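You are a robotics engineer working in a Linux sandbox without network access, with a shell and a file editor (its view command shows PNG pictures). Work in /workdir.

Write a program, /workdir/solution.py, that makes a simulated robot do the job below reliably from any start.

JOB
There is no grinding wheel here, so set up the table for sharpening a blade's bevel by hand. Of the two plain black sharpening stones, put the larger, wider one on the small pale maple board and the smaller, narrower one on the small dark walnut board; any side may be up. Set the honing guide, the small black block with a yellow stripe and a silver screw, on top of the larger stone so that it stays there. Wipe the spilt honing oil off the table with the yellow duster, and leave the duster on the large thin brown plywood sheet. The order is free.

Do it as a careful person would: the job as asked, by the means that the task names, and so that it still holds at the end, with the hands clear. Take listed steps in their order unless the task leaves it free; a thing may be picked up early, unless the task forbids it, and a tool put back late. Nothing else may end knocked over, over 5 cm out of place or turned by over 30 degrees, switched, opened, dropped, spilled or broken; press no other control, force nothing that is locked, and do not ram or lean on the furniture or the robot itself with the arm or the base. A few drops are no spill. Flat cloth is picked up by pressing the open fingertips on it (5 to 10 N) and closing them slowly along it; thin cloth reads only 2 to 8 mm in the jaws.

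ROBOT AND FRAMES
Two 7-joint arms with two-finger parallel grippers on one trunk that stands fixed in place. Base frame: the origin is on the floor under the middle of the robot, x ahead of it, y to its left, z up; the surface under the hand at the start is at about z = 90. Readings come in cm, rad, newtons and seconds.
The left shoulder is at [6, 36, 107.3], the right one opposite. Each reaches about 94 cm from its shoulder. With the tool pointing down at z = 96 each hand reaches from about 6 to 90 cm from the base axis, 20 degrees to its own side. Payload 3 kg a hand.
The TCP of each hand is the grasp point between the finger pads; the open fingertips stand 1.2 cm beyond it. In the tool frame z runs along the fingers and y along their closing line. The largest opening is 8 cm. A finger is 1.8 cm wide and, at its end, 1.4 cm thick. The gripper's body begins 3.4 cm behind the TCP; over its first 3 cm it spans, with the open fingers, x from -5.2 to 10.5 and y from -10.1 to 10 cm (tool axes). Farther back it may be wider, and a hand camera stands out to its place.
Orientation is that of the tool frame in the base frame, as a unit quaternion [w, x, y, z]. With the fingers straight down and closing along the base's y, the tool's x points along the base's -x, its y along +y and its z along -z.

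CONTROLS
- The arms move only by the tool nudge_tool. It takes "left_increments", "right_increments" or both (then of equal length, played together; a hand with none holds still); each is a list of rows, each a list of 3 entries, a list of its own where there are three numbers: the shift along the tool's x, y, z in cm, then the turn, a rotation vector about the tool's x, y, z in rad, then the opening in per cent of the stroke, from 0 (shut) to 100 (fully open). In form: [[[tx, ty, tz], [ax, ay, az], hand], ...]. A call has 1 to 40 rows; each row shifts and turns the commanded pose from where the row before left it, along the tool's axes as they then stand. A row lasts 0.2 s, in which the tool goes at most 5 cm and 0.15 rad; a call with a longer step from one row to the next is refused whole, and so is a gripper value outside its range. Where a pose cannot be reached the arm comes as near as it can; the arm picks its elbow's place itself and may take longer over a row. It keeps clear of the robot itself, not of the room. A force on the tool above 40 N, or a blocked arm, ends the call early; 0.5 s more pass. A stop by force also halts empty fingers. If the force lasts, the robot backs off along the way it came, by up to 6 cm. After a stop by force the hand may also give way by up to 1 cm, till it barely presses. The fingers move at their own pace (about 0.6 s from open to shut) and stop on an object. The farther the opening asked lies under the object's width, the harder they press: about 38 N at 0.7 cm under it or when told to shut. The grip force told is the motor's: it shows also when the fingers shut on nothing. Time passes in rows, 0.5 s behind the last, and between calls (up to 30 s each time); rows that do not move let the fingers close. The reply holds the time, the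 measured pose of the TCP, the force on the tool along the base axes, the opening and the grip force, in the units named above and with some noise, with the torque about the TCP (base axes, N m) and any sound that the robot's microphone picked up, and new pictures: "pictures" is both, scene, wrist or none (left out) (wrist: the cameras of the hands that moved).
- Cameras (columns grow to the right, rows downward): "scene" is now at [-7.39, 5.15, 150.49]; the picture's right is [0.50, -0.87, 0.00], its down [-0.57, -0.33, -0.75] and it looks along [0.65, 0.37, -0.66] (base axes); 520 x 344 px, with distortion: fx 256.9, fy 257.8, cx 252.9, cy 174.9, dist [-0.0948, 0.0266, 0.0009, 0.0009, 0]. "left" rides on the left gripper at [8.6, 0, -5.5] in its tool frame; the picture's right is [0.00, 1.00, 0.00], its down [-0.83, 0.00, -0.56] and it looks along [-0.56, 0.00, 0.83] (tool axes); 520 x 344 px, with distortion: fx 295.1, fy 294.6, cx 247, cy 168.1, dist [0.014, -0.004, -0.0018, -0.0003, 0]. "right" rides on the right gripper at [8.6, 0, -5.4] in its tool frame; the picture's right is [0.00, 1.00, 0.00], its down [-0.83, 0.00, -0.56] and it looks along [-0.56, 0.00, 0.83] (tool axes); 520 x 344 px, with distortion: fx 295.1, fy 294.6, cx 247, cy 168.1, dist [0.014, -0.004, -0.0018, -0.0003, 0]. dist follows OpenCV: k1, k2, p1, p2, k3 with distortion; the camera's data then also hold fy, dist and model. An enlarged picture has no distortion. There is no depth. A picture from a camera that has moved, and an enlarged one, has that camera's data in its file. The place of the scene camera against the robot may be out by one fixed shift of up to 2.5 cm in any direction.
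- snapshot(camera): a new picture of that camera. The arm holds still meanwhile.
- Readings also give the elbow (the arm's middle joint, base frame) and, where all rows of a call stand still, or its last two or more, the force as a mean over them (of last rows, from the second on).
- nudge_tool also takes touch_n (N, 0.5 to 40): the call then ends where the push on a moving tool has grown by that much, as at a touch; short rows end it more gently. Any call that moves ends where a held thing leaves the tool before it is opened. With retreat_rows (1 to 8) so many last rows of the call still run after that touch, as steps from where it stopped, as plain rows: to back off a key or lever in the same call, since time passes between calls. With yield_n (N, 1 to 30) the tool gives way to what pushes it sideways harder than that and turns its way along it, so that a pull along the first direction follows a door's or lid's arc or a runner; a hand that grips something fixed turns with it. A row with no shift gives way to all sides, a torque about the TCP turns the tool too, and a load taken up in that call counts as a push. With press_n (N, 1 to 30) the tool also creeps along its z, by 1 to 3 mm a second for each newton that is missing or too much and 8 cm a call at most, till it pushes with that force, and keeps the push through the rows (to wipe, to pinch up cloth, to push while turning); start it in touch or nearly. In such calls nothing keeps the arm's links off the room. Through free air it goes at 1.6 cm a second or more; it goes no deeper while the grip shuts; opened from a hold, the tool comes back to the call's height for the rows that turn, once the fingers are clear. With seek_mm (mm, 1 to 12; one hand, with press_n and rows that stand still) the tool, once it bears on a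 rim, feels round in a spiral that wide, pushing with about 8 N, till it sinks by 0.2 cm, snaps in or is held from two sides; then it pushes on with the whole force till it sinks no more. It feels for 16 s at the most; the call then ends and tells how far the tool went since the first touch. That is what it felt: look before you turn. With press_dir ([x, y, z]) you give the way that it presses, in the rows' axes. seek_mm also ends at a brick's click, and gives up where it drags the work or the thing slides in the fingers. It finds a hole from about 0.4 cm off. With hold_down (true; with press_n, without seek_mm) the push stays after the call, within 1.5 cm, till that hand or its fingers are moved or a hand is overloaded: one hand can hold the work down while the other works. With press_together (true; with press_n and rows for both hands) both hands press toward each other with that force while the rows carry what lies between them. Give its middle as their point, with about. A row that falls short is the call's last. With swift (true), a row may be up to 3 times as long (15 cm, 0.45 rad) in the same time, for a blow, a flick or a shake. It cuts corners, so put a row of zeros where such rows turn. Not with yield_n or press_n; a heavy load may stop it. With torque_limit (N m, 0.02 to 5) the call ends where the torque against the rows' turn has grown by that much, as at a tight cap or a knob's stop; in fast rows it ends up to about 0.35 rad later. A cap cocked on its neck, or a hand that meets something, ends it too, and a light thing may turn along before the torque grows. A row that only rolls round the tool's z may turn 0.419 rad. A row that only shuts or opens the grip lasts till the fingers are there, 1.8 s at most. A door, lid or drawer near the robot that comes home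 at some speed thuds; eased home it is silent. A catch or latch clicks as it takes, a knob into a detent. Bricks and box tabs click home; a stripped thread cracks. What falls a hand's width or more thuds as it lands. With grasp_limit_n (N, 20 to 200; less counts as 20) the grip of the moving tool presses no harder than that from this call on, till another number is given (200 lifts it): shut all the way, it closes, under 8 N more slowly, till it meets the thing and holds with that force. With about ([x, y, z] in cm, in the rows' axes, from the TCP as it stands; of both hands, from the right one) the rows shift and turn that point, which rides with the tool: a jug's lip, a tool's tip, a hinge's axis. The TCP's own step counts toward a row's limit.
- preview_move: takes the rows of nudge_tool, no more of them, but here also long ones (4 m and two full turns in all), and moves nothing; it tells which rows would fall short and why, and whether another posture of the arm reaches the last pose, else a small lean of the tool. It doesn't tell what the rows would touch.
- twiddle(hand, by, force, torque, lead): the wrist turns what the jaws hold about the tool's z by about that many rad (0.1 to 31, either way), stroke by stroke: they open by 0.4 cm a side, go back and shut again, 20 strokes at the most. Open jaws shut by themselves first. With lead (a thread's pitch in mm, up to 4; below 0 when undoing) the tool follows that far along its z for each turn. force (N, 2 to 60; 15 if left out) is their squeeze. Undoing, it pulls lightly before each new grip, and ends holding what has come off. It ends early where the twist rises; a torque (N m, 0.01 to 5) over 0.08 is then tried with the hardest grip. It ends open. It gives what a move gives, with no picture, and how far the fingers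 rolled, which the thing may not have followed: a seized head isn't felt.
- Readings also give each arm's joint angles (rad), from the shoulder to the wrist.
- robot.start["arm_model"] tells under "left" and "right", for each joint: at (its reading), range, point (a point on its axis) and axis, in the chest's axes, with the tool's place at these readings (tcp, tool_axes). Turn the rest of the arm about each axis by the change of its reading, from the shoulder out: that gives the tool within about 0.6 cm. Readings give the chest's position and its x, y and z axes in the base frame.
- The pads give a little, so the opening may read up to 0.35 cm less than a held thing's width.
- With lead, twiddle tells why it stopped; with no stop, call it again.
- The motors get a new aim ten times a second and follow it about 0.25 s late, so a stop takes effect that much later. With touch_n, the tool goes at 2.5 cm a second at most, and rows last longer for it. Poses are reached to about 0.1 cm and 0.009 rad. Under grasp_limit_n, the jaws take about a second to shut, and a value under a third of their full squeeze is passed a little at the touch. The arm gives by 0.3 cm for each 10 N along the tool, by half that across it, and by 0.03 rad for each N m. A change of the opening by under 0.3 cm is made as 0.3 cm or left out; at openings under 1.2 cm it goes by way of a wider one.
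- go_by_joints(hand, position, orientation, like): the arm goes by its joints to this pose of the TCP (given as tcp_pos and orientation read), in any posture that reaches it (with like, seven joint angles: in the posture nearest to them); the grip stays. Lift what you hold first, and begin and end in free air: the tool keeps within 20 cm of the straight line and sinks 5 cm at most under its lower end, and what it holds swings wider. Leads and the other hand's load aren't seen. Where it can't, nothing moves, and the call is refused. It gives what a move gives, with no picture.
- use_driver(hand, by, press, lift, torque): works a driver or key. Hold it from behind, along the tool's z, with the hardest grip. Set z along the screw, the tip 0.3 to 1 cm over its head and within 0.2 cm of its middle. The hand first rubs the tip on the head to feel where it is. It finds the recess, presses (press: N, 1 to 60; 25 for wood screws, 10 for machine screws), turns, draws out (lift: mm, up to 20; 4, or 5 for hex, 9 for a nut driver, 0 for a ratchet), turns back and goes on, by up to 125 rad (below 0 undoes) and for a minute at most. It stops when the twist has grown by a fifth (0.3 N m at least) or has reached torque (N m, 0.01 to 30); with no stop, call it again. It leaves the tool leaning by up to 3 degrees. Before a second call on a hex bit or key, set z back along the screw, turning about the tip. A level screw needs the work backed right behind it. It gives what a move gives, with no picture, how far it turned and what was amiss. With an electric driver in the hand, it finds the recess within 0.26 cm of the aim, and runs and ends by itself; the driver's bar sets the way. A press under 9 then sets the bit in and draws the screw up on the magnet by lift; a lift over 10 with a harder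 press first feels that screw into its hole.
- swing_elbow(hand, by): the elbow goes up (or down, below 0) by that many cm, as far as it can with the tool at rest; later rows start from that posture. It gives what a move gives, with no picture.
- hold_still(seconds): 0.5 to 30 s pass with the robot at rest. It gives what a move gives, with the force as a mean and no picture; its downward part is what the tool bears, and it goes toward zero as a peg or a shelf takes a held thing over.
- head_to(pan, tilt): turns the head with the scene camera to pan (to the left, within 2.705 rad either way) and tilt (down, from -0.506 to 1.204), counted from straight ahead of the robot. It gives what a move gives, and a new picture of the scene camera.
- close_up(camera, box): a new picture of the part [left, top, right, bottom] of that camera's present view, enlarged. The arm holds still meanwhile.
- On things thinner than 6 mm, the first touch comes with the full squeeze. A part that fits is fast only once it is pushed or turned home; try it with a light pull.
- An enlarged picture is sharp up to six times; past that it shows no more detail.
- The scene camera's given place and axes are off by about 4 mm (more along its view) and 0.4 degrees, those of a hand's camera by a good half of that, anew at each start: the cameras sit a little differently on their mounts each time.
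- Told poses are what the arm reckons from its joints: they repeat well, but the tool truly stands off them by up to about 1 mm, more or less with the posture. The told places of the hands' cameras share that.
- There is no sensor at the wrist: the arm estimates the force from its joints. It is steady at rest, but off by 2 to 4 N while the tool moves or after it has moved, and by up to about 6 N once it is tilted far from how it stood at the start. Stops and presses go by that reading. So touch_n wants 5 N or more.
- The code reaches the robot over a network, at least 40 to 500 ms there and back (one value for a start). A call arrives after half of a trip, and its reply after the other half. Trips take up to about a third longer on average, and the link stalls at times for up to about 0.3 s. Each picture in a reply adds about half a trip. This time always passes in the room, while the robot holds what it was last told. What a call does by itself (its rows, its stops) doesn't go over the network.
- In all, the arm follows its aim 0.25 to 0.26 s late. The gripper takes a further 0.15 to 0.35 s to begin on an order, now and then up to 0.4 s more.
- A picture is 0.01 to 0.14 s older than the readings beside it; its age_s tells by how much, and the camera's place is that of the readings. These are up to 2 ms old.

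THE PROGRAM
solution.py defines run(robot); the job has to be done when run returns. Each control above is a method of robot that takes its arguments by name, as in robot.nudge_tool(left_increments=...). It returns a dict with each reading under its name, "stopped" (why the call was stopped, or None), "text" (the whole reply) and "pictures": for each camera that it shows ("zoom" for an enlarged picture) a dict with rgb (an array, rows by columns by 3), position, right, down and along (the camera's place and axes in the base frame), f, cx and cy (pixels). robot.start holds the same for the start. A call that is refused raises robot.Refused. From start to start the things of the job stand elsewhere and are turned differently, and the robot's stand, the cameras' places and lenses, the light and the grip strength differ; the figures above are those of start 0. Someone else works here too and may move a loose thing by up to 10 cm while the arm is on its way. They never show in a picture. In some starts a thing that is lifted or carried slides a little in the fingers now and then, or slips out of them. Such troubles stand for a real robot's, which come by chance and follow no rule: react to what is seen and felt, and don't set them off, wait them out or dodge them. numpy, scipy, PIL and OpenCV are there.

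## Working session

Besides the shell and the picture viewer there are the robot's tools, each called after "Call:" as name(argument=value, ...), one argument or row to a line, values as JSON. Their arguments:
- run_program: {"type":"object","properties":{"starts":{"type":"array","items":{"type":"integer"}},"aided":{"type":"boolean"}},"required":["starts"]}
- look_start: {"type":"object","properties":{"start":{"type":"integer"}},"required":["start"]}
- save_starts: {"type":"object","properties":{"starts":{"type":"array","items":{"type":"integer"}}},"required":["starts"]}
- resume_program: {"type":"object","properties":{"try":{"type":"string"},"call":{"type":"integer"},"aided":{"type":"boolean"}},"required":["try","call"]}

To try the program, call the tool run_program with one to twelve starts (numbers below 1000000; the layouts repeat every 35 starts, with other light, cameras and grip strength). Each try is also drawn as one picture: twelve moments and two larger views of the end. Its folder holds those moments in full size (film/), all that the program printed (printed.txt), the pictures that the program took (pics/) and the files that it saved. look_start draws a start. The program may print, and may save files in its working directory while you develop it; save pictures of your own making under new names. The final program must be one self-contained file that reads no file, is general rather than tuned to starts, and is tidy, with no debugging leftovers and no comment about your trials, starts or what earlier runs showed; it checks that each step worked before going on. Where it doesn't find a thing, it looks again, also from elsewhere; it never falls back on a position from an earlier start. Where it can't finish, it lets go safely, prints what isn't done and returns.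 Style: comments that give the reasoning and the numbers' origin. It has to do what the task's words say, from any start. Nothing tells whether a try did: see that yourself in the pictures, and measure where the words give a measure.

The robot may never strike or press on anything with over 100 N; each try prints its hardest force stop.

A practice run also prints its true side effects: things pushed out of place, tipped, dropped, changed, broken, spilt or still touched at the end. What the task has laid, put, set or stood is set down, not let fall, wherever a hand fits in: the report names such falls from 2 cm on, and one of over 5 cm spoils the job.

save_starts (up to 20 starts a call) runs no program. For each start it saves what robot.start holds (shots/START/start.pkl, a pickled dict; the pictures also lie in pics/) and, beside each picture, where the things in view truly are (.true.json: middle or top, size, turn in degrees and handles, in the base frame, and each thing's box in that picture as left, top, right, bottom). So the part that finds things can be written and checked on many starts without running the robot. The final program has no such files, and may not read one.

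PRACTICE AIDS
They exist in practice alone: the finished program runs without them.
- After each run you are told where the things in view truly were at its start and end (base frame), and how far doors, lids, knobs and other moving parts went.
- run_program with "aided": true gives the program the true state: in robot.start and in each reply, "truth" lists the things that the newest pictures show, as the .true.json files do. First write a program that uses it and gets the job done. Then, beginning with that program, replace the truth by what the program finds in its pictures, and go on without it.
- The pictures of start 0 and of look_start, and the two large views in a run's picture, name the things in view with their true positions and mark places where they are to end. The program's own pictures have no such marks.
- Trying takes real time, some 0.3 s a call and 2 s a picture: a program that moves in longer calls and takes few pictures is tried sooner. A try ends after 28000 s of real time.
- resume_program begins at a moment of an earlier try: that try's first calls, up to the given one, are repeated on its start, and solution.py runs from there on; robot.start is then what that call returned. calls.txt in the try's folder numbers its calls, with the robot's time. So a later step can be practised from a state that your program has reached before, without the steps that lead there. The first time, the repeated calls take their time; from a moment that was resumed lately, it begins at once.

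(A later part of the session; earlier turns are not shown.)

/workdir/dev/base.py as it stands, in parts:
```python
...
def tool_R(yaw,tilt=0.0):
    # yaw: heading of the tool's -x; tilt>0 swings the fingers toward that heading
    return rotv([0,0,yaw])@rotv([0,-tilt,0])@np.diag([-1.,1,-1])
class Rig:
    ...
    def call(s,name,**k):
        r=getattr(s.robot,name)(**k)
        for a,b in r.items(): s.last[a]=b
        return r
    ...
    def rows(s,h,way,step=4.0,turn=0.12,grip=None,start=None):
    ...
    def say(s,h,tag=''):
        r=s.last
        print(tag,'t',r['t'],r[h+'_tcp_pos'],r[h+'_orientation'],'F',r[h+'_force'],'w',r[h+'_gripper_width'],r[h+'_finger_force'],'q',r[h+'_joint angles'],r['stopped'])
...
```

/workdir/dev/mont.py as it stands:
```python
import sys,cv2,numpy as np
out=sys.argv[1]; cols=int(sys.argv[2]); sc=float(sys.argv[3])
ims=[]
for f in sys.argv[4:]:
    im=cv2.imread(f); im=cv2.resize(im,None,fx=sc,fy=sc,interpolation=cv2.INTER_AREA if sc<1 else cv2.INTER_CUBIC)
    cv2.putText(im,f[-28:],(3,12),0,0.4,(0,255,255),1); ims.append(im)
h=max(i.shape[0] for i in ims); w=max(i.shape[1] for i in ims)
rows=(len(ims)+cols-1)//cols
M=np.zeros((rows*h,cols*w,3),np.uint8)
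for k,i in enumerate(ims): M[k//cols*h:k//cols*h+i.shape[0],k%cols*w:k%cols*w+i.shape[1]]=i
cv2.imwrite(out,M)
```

View /workdir/view/a.png

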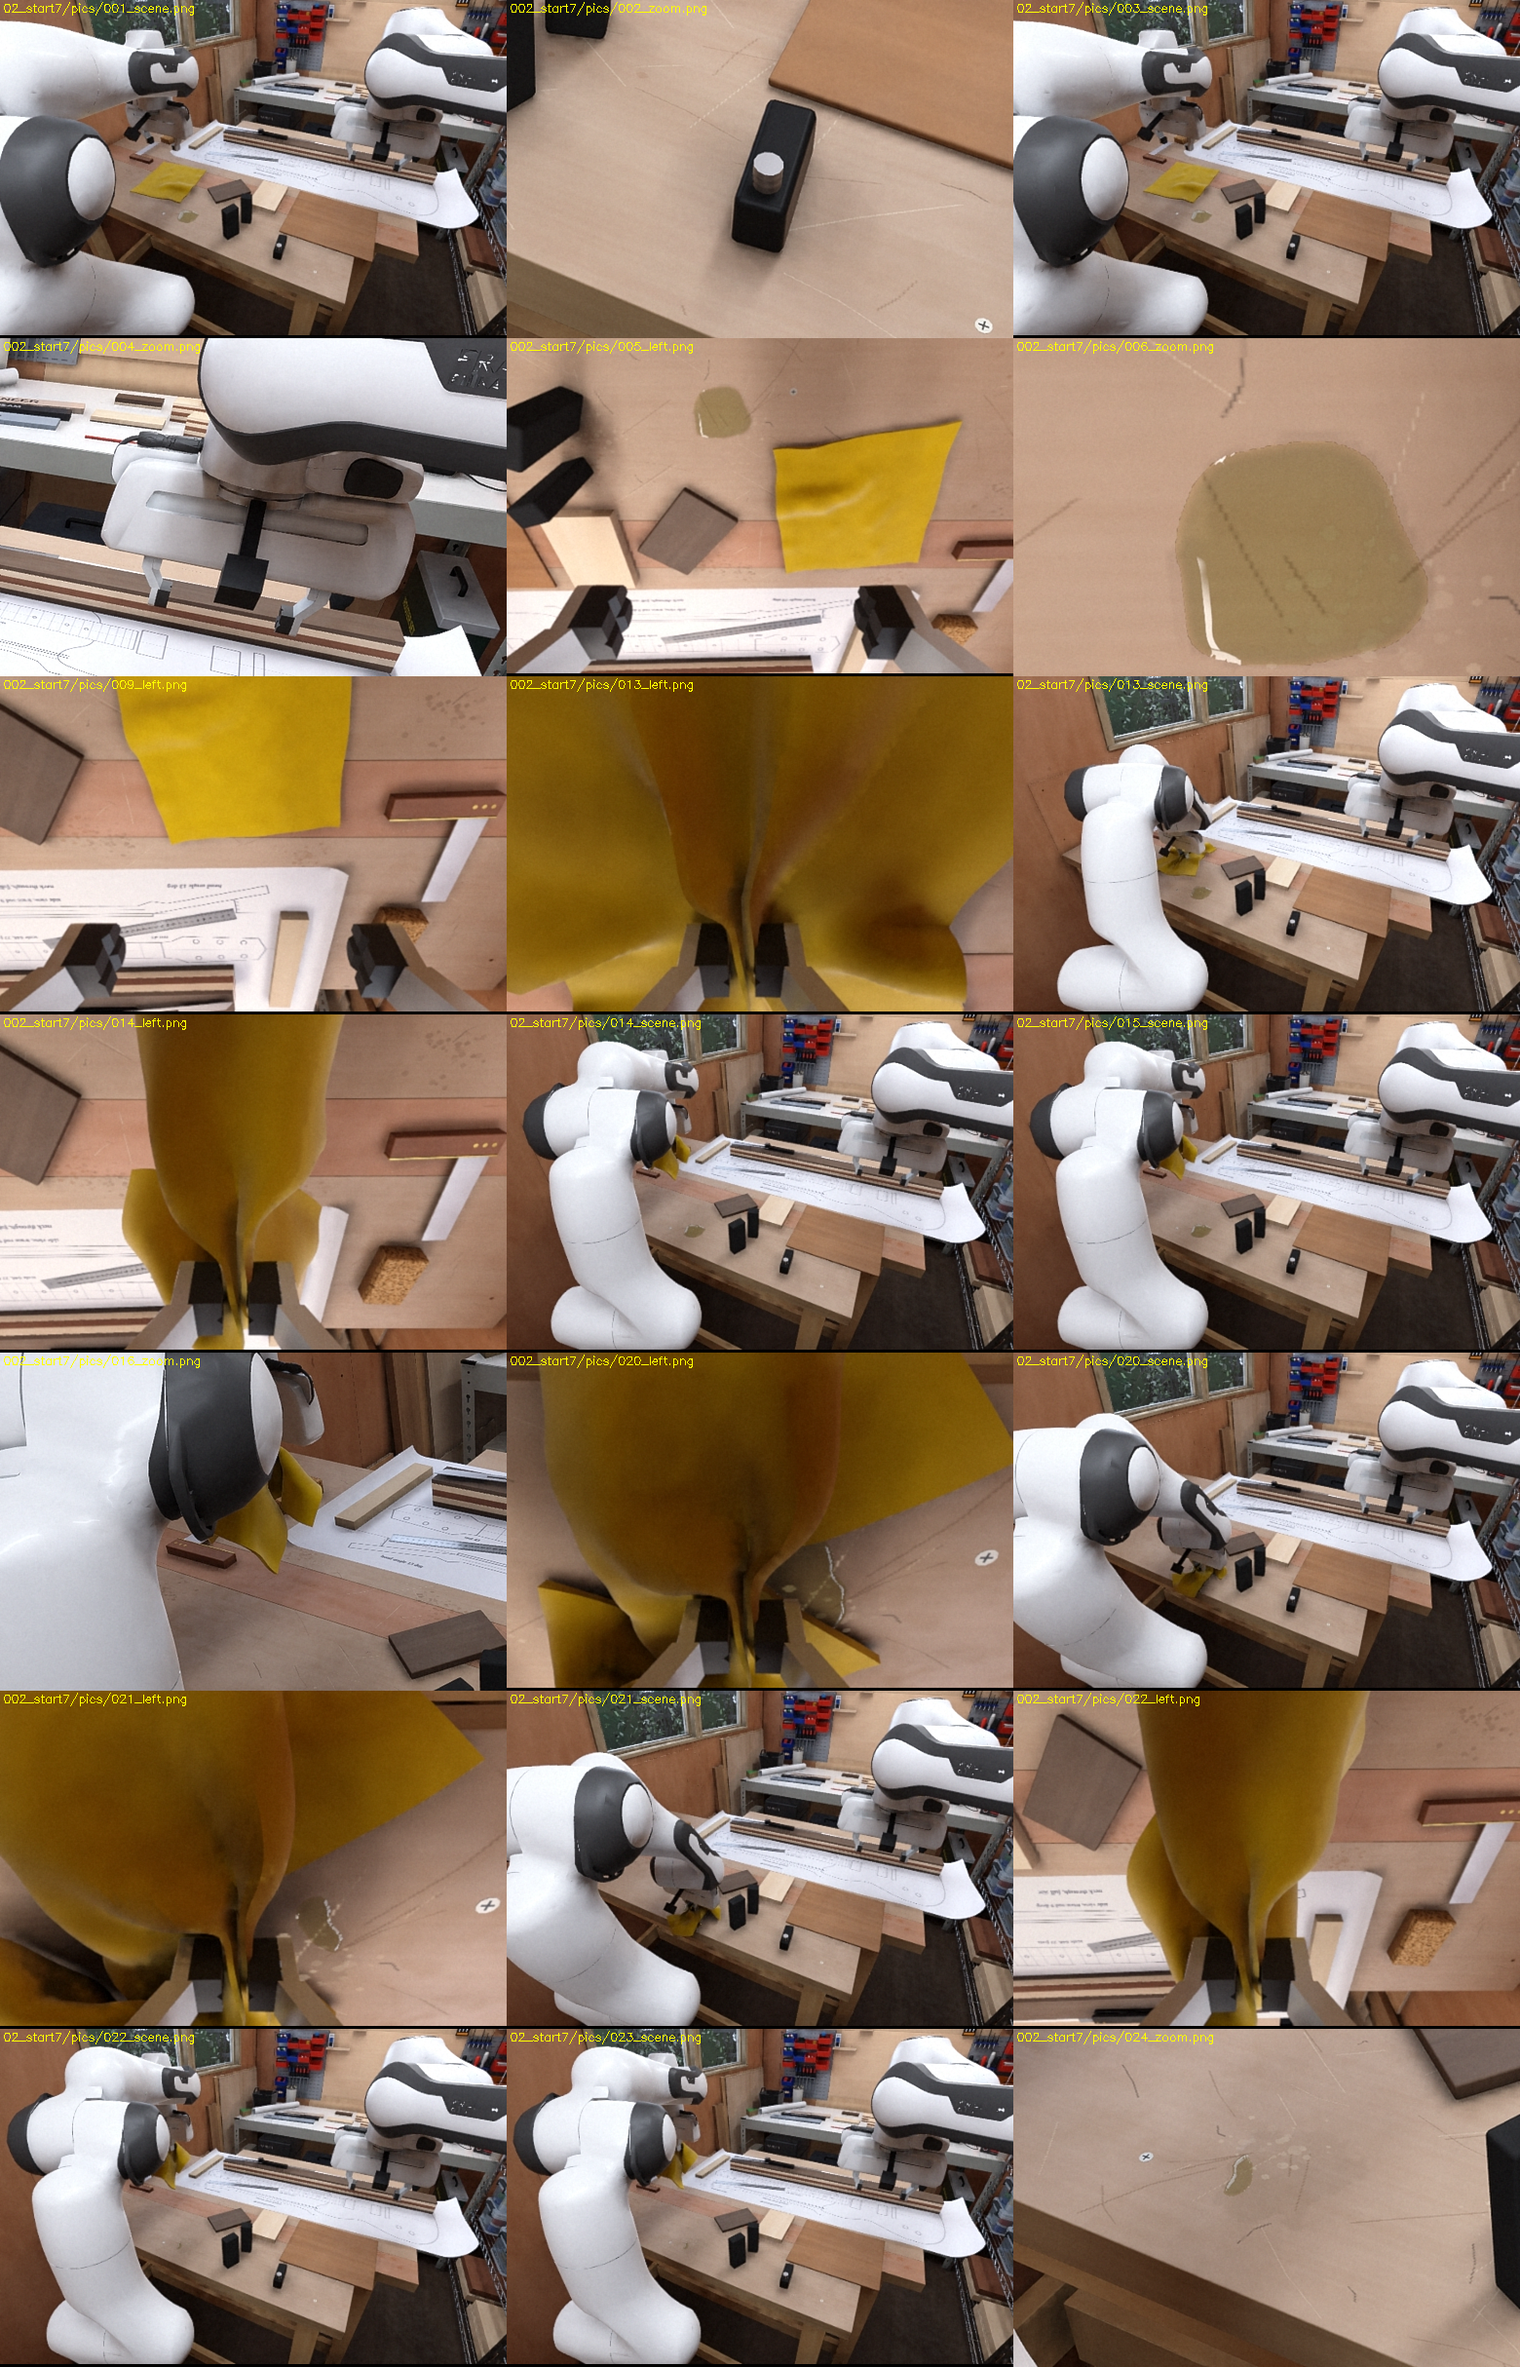

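```bash
cd /workdir
cat > dev/e2.py <<'E'
def both(g,L,R,**k):
    a=g.rows('left',L,4.5,.14); b=g.rows('right',R,4.5,.14); n=max(len(a),len(b)); z=[[0,0,0],[0,0,0],100]
    return g.call('nudge_tool',left_increments=a+[z]*(n-len(a)),right_increments=b+[z]*(n-len(b)),**k)
def run(robot):
    g=Rig(robot); t0=time.time(); log=[]
    pan,tilt=robot.start['head pan, tilt']
    def keep(r): log.append(r); print(time.time()-t0, r.get('t'), r['stopped'])
    keep(both(g,[([35,40,130],tool_R(0.25))],[([35,-30,130],tool_R(0))],pictures='both')); g.say('left'); g.say('right')
    keep(both(g,[([40,30,130],tool_R(-0.45))],[([40,-15,130],tool_R(0.6))],pictures='wrist')); g.say('left'); g.say('right')
    keep(both(g,[([55,45,130],tool_R(0,-0.3))],[([55,-10,130],tool_R(0,-0.3))],pictures='wrist')); g.say('left'); g.say('right')
    keep(both(g,[([30,36,130],tool_R(0))],[([30,-36,130],tool_R(0))])); g.say('left'); g.say('right')
    keep(g.call('head_to',pan=-1.3,tilt=0.3)); keep(g.call('head_to',pan=1.3,tilt=0.3)); keep(g.call('head_to',pan=0,tilt=-0.3))
E
cat dev/base.py dev/e2.py > solution.py
```

```text
(no output)
```

Call:
run_program(
  starts=[0,12,1,13],
)

```text
start 0: the program ran to its end; ended at 19 s after 7 calls; force stops 0; side effects: none; picture: runs/003_start0/film.png
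truly, at the start (base frame, cm): sharpening stone middle [37.9, 36.6, 95.4], turned -88.0 degrees; figured maple sample middle [64.0, 33.0, 90.9], turned -90.0 degrees; sharpening stone middle [38.2, 60.5, 95.2], turned 128.0 degrees; walnut cover plate middle [63.5, 47.8, 90.6], turned 154.0 degrees; honing guide middle [38.8, 9.6, 92.2], turned -158.0 degrees; yellow duster middle [57.2, 70.0, 90.4], its own corners [[44.1, 79.3, 90.6], [47.6, 58.0, 90.5], [69.7, 61.3, 90.5], [67.0, 82.0, 90.6]], 96% lying open; thin plywood offcut middle [62.0, 8.0, 90.3], turned 0.0 degrees
truly, at the end (base frame, cm): sharpening stone middle [37.9, 36.6, 95.4], turned -88.0 degrees; figured maple sample middle [64.0, 33.0, 90.9], turned -90.0 degrees; sharpening stone middle [38.2, 60.5, 95.2], turned 128.0 degrees; walnut cover plate middle [63.5, 47.8, 90.6], turned 154.0 degrees; honing guide middle [38.8, 9.6, 92.2], turned -158.0 degrees; yellow duster middle [57.2, 70.0, 90.4], its own corners [[44.1, 79.3, 90.6], [47.6, 58.0, 90.5], [69.7, 61.3, 90.5], [67.0, 82.0, 90.6]], 96% lying open; thin plywood offcut middle [62.0, 8.0, 90.3], turned 0.0 degrees; fret box front latch middle [45.0, -69.7, 104.8], turned to 0.0 degrees (shut 0.0, open 80.0)
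truly, parts that move: fret box front latch turns from 0 (shut) to 80 (open) degrees: 0 at the start, 0 to 0 on the way, 0 at the end
4.87659478187561 2.3 None
 t 2.3 [35.01, 40.03, 129.94] [-0.002, -0.124, 0.992, -0.002] F [-0.6, -1.5, 1.1] w 7.99 0.0 q [-0.087, -0.763, -0.03, 2.157, -0.017, 1.751, 0.138] None
 t 2.3 [34.98, -30.0, 129.9] [0.001, 0.0, 1.0, 0.002] F [0.6, 1.1, -1.7] w 7.99 0.1 q [0.461, -0.771, -0.145, 2.157, -0.099, 1.747, 0.339] None
9.968787908554077 5.2 None
 t 5.2 [39.97, 29.95, 130.02] [0.002, 0.223, 0.975, 0.002] F [0.1, -0.8, 1.0] w 7.99 0.1 q [0.154, -0.616, 0.017, 2.065, 0.005, 1.688, -0.283] None
 t 5.2 [39.96, -15.04, 130.08] [-0.001, -0.297, 0.955, -0.002] F [1.9, 1.0, 0.0] w 7.99 0.0 q [0.689, -0.456, -0.096, 1.937, -0.045, 1.66, -0.003] None
13.442984342575073 7.3 None
 t 7.3 [54.81, 45.03, 130.19] [-0.15, 0.0, 0.989, 0.001] F [-2.3, -0.8, 3.4] w 7.99 0.1 q [-0.019, 0.086, -0.15, 1.325, -0.044, 2.03, -0.185] None
 t 7.3 [54.82, -10.19, 130.18] [-0.146, 0.003, 0.989, 0.001] F [0.6, -1.8, 2.6] w 7.99 0.1 q [0.557, 0.288, -0.171, 1.051, 0.185, 2.073, 0.459] None
17.84965682029724 10.7 None
 t 10.7 [30.22, 36.01, 129.85] [-0.001, -0.002, 1.0, 0.0] F [0.1, -1.8, 0.1] w 7.99 0.0 q [0.021, -0.906, -0.01, 2.232, -0.009, 1.817, 0.016] None
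 t 10.7 [30.42, -35.83, 130.0] [-0.005, 0.0, 1.0, 0.0] F [0.6, -1.1, -1.3] w 7.99 0.1 q [0.483, -0.934, -0.223, 2.213, -0.182, 1.857, 0.3] None
20.905567407608032 13.2 None
24.038199186325073 16.4 None
26.93955659866333 18.6 None

start 12: the program ran to its end; ended at 16 s after 7 calls; force stops 0; side effects: none; picture: runs/003_start12/film.png
truly, at the start (base frame, cm): sharpening stone middle [46.4, 38.1, 95.4], turned -31.0 degrees; figured maple sample middle [36.5, 45.3, 90.9], turned 178.0 degrees; sharpening stone middle [36.9, 61.7, 95.2], turned 82.0 degrees; walnut cover plate middle [53.3, 53.1, 90.6], turned -7.0 degrees; honing guide middle [29.9, 14.9, 92.2], turned 35.0 degrees; yellow duster middle [42.2, 80.0, 90.4], its own corners [[29.1, 89.3, 90.6], [32.6, 68.0, 90.5], [54.7, 71.3, 90.5], [52.0, 92.0, 90.6]], 96% lying open; thin plywood offcut middle [47.0, 18.0, 90.3], turned 0.0 degrees
truly, at the end (base frame, cm): sharpening stone middle [46.4, 38.1, 95.4], turned -31.0 degrees; figured maple sample middle [36.5, 45.3, 90.9], turned 178.0 degrees; sharpening stone middle [36.9, 61.7, 95.2], turned 82.0 degrees; walnut cover plate middle [53.3, 53.1, 90.6], turned -7.0 degrees; yellow duster middle [42.2, 80.0, 90.4], its own corners [[29.1, 89.3, 90.6], [32.6, 68.0, 90.5], [54.7, 71.3, 90.5], [52.0, 92.0, 90.6]], 96% lying open; thin plywood offcut middle [47.0, 18.0, 90.3], turned 0.0 degrees; fret box front latch middle [30.0, -59.7, 104.8], turned to 0.0 degrees (shut 0.0, open 80.0); stapler box front latch middle [58.5, -59.7, 119.4], turned to 0.0 degrees (shut 0.0, open 80.0); disc box front latch middle [58.5, -59.7, 104.8], turned to 0.0 degrees (shut 0.0, open 80.0)
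truly, parts that move: fret box front latch turns from 0 (shut) to 80 (open) degrees: 0 at the start, 0 to 0 on the way, 0 at the end; stapler box front latch turns from 0 (shut) to 80 (open) degrees: 0 at the start, 0 to 0 on the way, 0 at the end; disc box front latch turns from 0 (shut) to 80 (open) degrees: 0 at the start, 0 to 0 on the way, 0 at the end
4.846052646636963 2.4 None
 t 2.4 [35.02, 40.02, 129.93] [0.001, -0.124, 0.992, 0.0] F [1.4, -2.4, 1.1] w 7.99 0.0 q [-0.175, -0.766, 0.021, 2.161, 0.016, 1.745, 0.093] None
 t 2.4 [34.97, -30.07, 129.95] [0.0, 0.0, 1.0, 0.002] F [1.2, 0.5, 0.9] w 7.99 0.0 q [0.616, -0.791, -0.23, 2.15, -0.164, 1.763, 0.421] None
8.48537564277649 4.1 None
 t 4.1 [39.94, 29.82, 130.1] [-0.001, 0.222, 0.975, -0.001] F [-0.7, -0.7, 1.1] w 7.99 0.0 q [0.066, -0.613, 0.072, 2.058, 0.042, 1.698, -0.318] None
 t 4.1 [39.94, -14.94, 129.99] [0.001, -0.297, 0.955, -0.003] F [0.7, 0.5, 1.6] w 7.99 0.0 q [0.857, -0.466, -0.213, 1.941, -0.103, 1.658, 0.054] None
12.144367694854736 5.9 None
 t 5.9 [55.15, 45.22, 129.88] [-0.151, 0.0, 0.988, 0.001] F [-0.5, -0.2, 0.8] w 7.99 0.1 q [-0.098, 0.087, -0.066, 1.325, -0.051, 2.026, -0.182] None
 t 5.9 [55.13, -9.99, 129.92] [-0.152, 0.0, 0.988, 0.001] F [0.2, 0.6, 1.1] w 7.99 0.1 q [0.677, 0.312, -0.342, 1.035, 0.236, 2.091, 0.424] None
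15.46669626235962 8.5 stopped in row 9 (right hand): the arm was blocked (forearm on something outside); the commanded pose is now the measured one
 t 8.5 [30.0, 35.91, 129.89] [0.002, 0.001, 1.0, -0.001] F [-0.1, -0.6, 0.3] w 7.99 0.2 q [-0.051, -0.916, 0.026, 2.236, 0.024, 1.819, -0.03] stopped in row 9 (right hand): the arm was blocked (forearm on something outside); the commanded pose is now the measured one
 t 8.5 [31.95, -33.77, 129.92] [-0.01, 0.002, 1.0, 0.0] F [-0.2, -0.1, 0.2] w 7.99 0.1 q [0.653, -0.906, -0.279, 2.189, -0.218, 1.848, 0.422] stopped in row 9 (right hand): the arm was blocked (forearm on something outside); the commanded pose is now the measured one
19.14388370513916 10.8 None
22.986498832702637 13.7 None
25.970704555511475 15.7 None

start 1: the program ran to its end; ended at 16 s after 7 calls; force stops 0; side effects: none; picture: runs/003_start1/film.png
truly, at the start (base frame, cm): sharpening stone middle [62.1, 18.7, 95.4], turned 116.0 degrees; figured maple sample middle [72.1, -4.2, 90.9], turned -135.0 degrees; sharpening stone middle [79.6, 18.8, 95.2], turned 125.0 degrees; walnut cover plate middle [86.3, 8.0, 90.6], turned 42.0 degrees; honing guide middle [54.2, 2.9, 92.2], turned 31.0 degrees; yellow duster middle [93.5, 26.7, 90.4], its own corners [[90.8, 42.6, 90.6], [78.2, 25.1, 90.5], [96.1, 11.7, 90.5], [108.9, 28.3, 90.6]], 96% lying open; thin plywood offcut middle [53.0, -20.5, 90.3], turned -45.0 degrees
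truly, at the end (base frame, cm): sharpening stone middle [62.1, 18.7, 95.4], turned 116.0 degrees; figured maple sample middle [72.1, -4.2, 90.9], turned -135.0 degrees; sharpening stone middle [79.6, 18.8, 95.2], turned 125.0 degrees; walnut cover plate middle [86.3, 8.0, 90.6], turned 42.0 degrees; honing guide middle [54.2, 2.9, 92.2], turned 31.0 degrees; yellow duster middle [93.5, 26.7, 90.4], its own corners [[90.8, 42.6, 90.6], [78.2, 25.1, 90.5], [96.1, 11.7, 90.5], [108.9, 28.3, 90.6]], 96% lying open; thin plywood offcut middle [53.0, -20.5, 90.3], turned -45.0 degrees
3.6870028972625732 1.8 None
 t 1.8 [35.02, 40.01, 129.97] [-0.001, -0.125, 0.992, -0.003] F [0.1, -2.5, 0.8] w 8.0 0.0 q [-0.04, -0.764, -0.058, 2.157, -0.035, 1.751, 0.164] None
 t 1.8 [35.03, -30.06, 129.97] [0.001, 0.0, 1.0, 0.002] F [-0.9, 0.4, -0.2] w 8.0 0.2 q [0.25, -0.757, -0.028, 2.155, -0.016, 1.742, 0.227] None
7.392378807067871 3.9 None
 t 3.9 [39.97, 29.98, 129.94] [-0.001, 0.224, 0.975, 0.002] F [-1.2, -0.4, 0.9] w 8.0 0.1 q [0.201, -0.613, -0.014, 2.065, -0.012, 1.691, -0.265] None
 t 3.9 [39.98, -15.0, 129.99] [-0.001, -0.296, 0.955, 0.0] F [-0.8, 0.0, 0.2] w 8.0 0.0 q [0.447, -0.454, 0.077, 1.941, 0.033, 1.656, -0.082] None
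11.50257658958435 6.3 None
 t 6.3 [54.92, 45.0, 130.18] [-0.15, -0.002, 0.989, 0.001] F [-0.1, -0.5, -0.2] w 8.0 0.1 q [0.026, 0.082, -0.197, 1.326, -0.042, 2.03, -0.182] None
 t 6.3 [54.95, -10.07, 129.92] [-0.149, -0.001, 0.989, -0.002] F [0.5, 1.1, 1.3] w 8.0 0.1 q [0.374, 0.288, 0.08, 1.054, 0.115, 2.068, 0.492] None
15.381837844848633 9.6 None
 t 9.6 [30.02, 36.12, 129.86] [0.003, 0.001, 1.0, 0.0] F [-0.2, -1.0, 0.3] w 8.0 0.0 q [0.063, -0.918, -0.031, 2.239, -0.026, 1.815, 0.035] None
 t 9.6 [29.98, -35.83, 130.09] [-0.003, 0.002, 1.0, 0.001] F [-0.4, -0.5, 0.8] w 8.0 0.1 q [0.264, -0.92, -0.12, 2.224, -0.096, 1.838, 0.169] None
19.268526792526245 11.5 None
23.693292140960693 14.4 None
26.54707980155945 16.4 None

start 13: the program ran to its end; ended at 18 s after 7 calls; force stops 0; side effects: none; picture: runs/003_start13/film.png
truly, at the start (base frame, cm): sharpening stone middle [63.6, -0.4, 95.4], turned -43.0 degrees; figured maple sample middle [69.8, -23.8, 90.9], turned 73.0 degrees; sharpening stone middle [59.1, -15.1, 95.2], turned -167.0 degrees; walnut cover plate middle [80.0, -11.3, 90.6], turned -127.0 degrees; honing guide middle [46.1, -20.9, 92.2], turned 167.0 degrees; yellow duster middle [93.5, 5.5, 90.4], its own corners [[90.8, 21.4, 90.6], [78.2, 3.8, 90.5], [96.1, -9.5, 90.5], [108.9, 7.1, 90.6]], 96% lying open; thin plywood offcut middle [53.0, -41.7, 90.3], turned -45.0 degrees
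truly, at the end (base frame, cm): sharpening stone middle [63.6, -0.4, 95.4], turned -43.0 degrees; figured maple sample middle [69.8, -23.8, 90.9], turned 73.0 degrees; sharpening stone middle [59.1, -15.1, 95.2], turned -167.0 degrees; walnut cover plate middle [80.0, -11.3, 90.6], turned -127.0 degrees; honing guide middle [46.1, -20.9, 92.2], turned 167.0 degrees; yellow duster middle [93.5, 5.5, 90.4], its own corners [[90.8, 21.4, 90.6], [78.2, 3.8, 90.5], [96.1, -9.5, 90.5], [108.9, 7.1, 90.6]], 96% lying open; thin plywood offcut middle [53.0, -41.7, 90.3], turned -45.0 degrees
5.737790822982788 3.2 None
 t 3.2 [35.15, 39.92, 129.98] [-0.002, -0.122, 0.993, -0.001] F [-1.3, 1.4, 1.6] w 8.01 0.0 q [0.033, -0.763, -0.094, 2.152, -0.065, 1.751, 0.199] None
 t 3.2 [35.0, -29.98, 130.03] [0.0, 0.0, 1.0, 0.0] F [-1.1, -0.1, 3.1] w 8.01 0.2 q [0.037, -0.759, 0.094, 2.15, 0.066, 1.747, 0.117] None
10.098243474960327 5.8 None
 t 5.8 [39.85, 30.07, 129.97] [0.003, 0.22, 0.976, 0.0] F [-0.7, 0.1, 0.3] w 8.01 0.0 q [0.269, -0.623, -0.061, 2.07, -0.037, 1.688, -0.229] None
 t 5.8 [39.94, -15.05, 129.97] [0.001, -0.297, 0.955, 0.001] F [-1.0, -0.5, 2.7] w 8.01 0.0 q [0.232, -0.475, 0.229, 1.946, 0.106, 1.656, -0.157] None
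13.723071575164795 7.7 None
 t 7.7 [55.16, 45.08, 130.0] [-0.151, 0.001, 0.988, 0.003] F [-0.1, -0.1, 0.5] w 8.01 0.0 q [0.091, 0.091, -0.267, 1.321, -0.04, 2.03, -0.194] None
 t 7.7 [55.12, -9.99, 129.93] [-0.149, 0.0, 0.989, -0.003] F [-0.6, -2.0, 2.2] w 8.01 0.0 q [0.209, 0.304, 0.304, 1.045, 0.058, 2.068, 0.534] None
17.41285467147827 11.1 None
 t 11.1 [29.93, 35.9, 130.03] [-0.001, -0.002, 1.0, -0.003] F [0.0, -0.6, -0.4] w 8.01 0.1 q [0.148, -0.916, -0.07, 2.231, -0.052, 1.827, 0.096] None
 t 11.1 [29.89, -35.87, 130.01] [-0.002, 0.002, 1.0, 0.002] F [-0.7, 0.5, 2.4] w 8.01 0.0 q [0.045, -0.913, -0.021, 2.231, -0.014, 1.827, 0.033] None
20.12153458595276 12.9 None
23.183414697647095 15.9 None
25.77515983581543 18.1 None
```

```bash
cd /workdir; ls runs; cat runs/*start13/printed.txt; ls runs/*start13/pics | grep png | tr '\n' ' '
```

```text
002_start7
003_start0
003_start1
003_start12
003_start13
5.737790822982788 3.2 None
 t 3.2 [35.15, 39.92, 129.98] [-0.002, -0.122, 0.993, -0.001] F [-1.3, 1.4, 1.6] w 8.01 0.0 q [0.033, -0.763, -0.094, 2.152, -0.065, 1.751, 0.199] None
 t 3.2 [35.0, -29.98, 130.03] [0.0, 0.0, 1.0, 0.0] F [-1.1, -0.1, 3.1] w 8.01 0.2 q [0.037, -0.759, 0.094, 2.15, 0.066, 1.747, 0.117] None
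10.098243474960327 5.8 None
 t 5.8 [39.85, 30.07, 129.97] [0.003, 0.22, 0.976, 0.0] F [-0.7, 0.1, 0.3] w 8.01 0.0 q [0.269, -0.623, -0.061, 2.07, -0.037, 1.688, -0.229] None
 t 5.8 [39.94, -15.05, 129.97] [0.001, -0.297, 0.955, 0.001] F [-1.0, -0.5, 2.7] w 8.01 0.0 q [0.232, -0.475, 0.229, 1.946, 0.106, 1.656, -0.157] None
13.723071575164795 7.7 None
 t 7.7 [55.16, 45.08, 130.0] [-0.151, 0.001, 0.988, 0.003] F [-0.1, -0.1, 0.5] w 8.01 0.0 q [0.091, 0.091, -0.267, 1.321, -0.04, 2.03, -0.194] None
 t 7.7 [55.12, -9.99, 129.93] [-0.149, 0.0, 0.989, -0.003] F [-0.6, -2.0, 2.2] w 8.01 0.0 q [0.209, 0.304, 0.304, 1.045, 0.058, 2.068, 0.534] None
17.41285467147827 11.1 None
 t 11.1 [29.93, 35.9, 130.03] [-0.001, -0.002, 1.0, -0.003] F [0.0, -0.6, -0.4] w 8.01 0.1 q [0.148, -0.916, -0.07, 2.231, -0.052, 1.827, 0.096] None
 t 11.1 [29.89, -35.87, 130.01] [-0.002, 0.002, 1.0, 0.002] F [-0.7, 0.5, 2.4] w 8.01 0.0 q [0.045, -0.913, -0.021, 2.231, -0.014, 1.827, 0.033] None
20.12153458595276 12.9 None
23.183414697647095 15.9 None
25.77515983581543 18.1 None
000_left.png 000_right.png 000_scene.png 001_left.png 001_right.png 001_scene.png 002_left.png 002_right.png 003_left.png 003_right.png 006_scene.png 007_scene.png 008_scene.png 
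```

```bash
cd /workdir; python3 dev/mont.py view/a.png 3 1 $(for s in 12 1 13; do for k in 6 7 8; do echo runs/003_start$s/pics/00${k}_scene.png; done; done)
```

```text
(no output)
```

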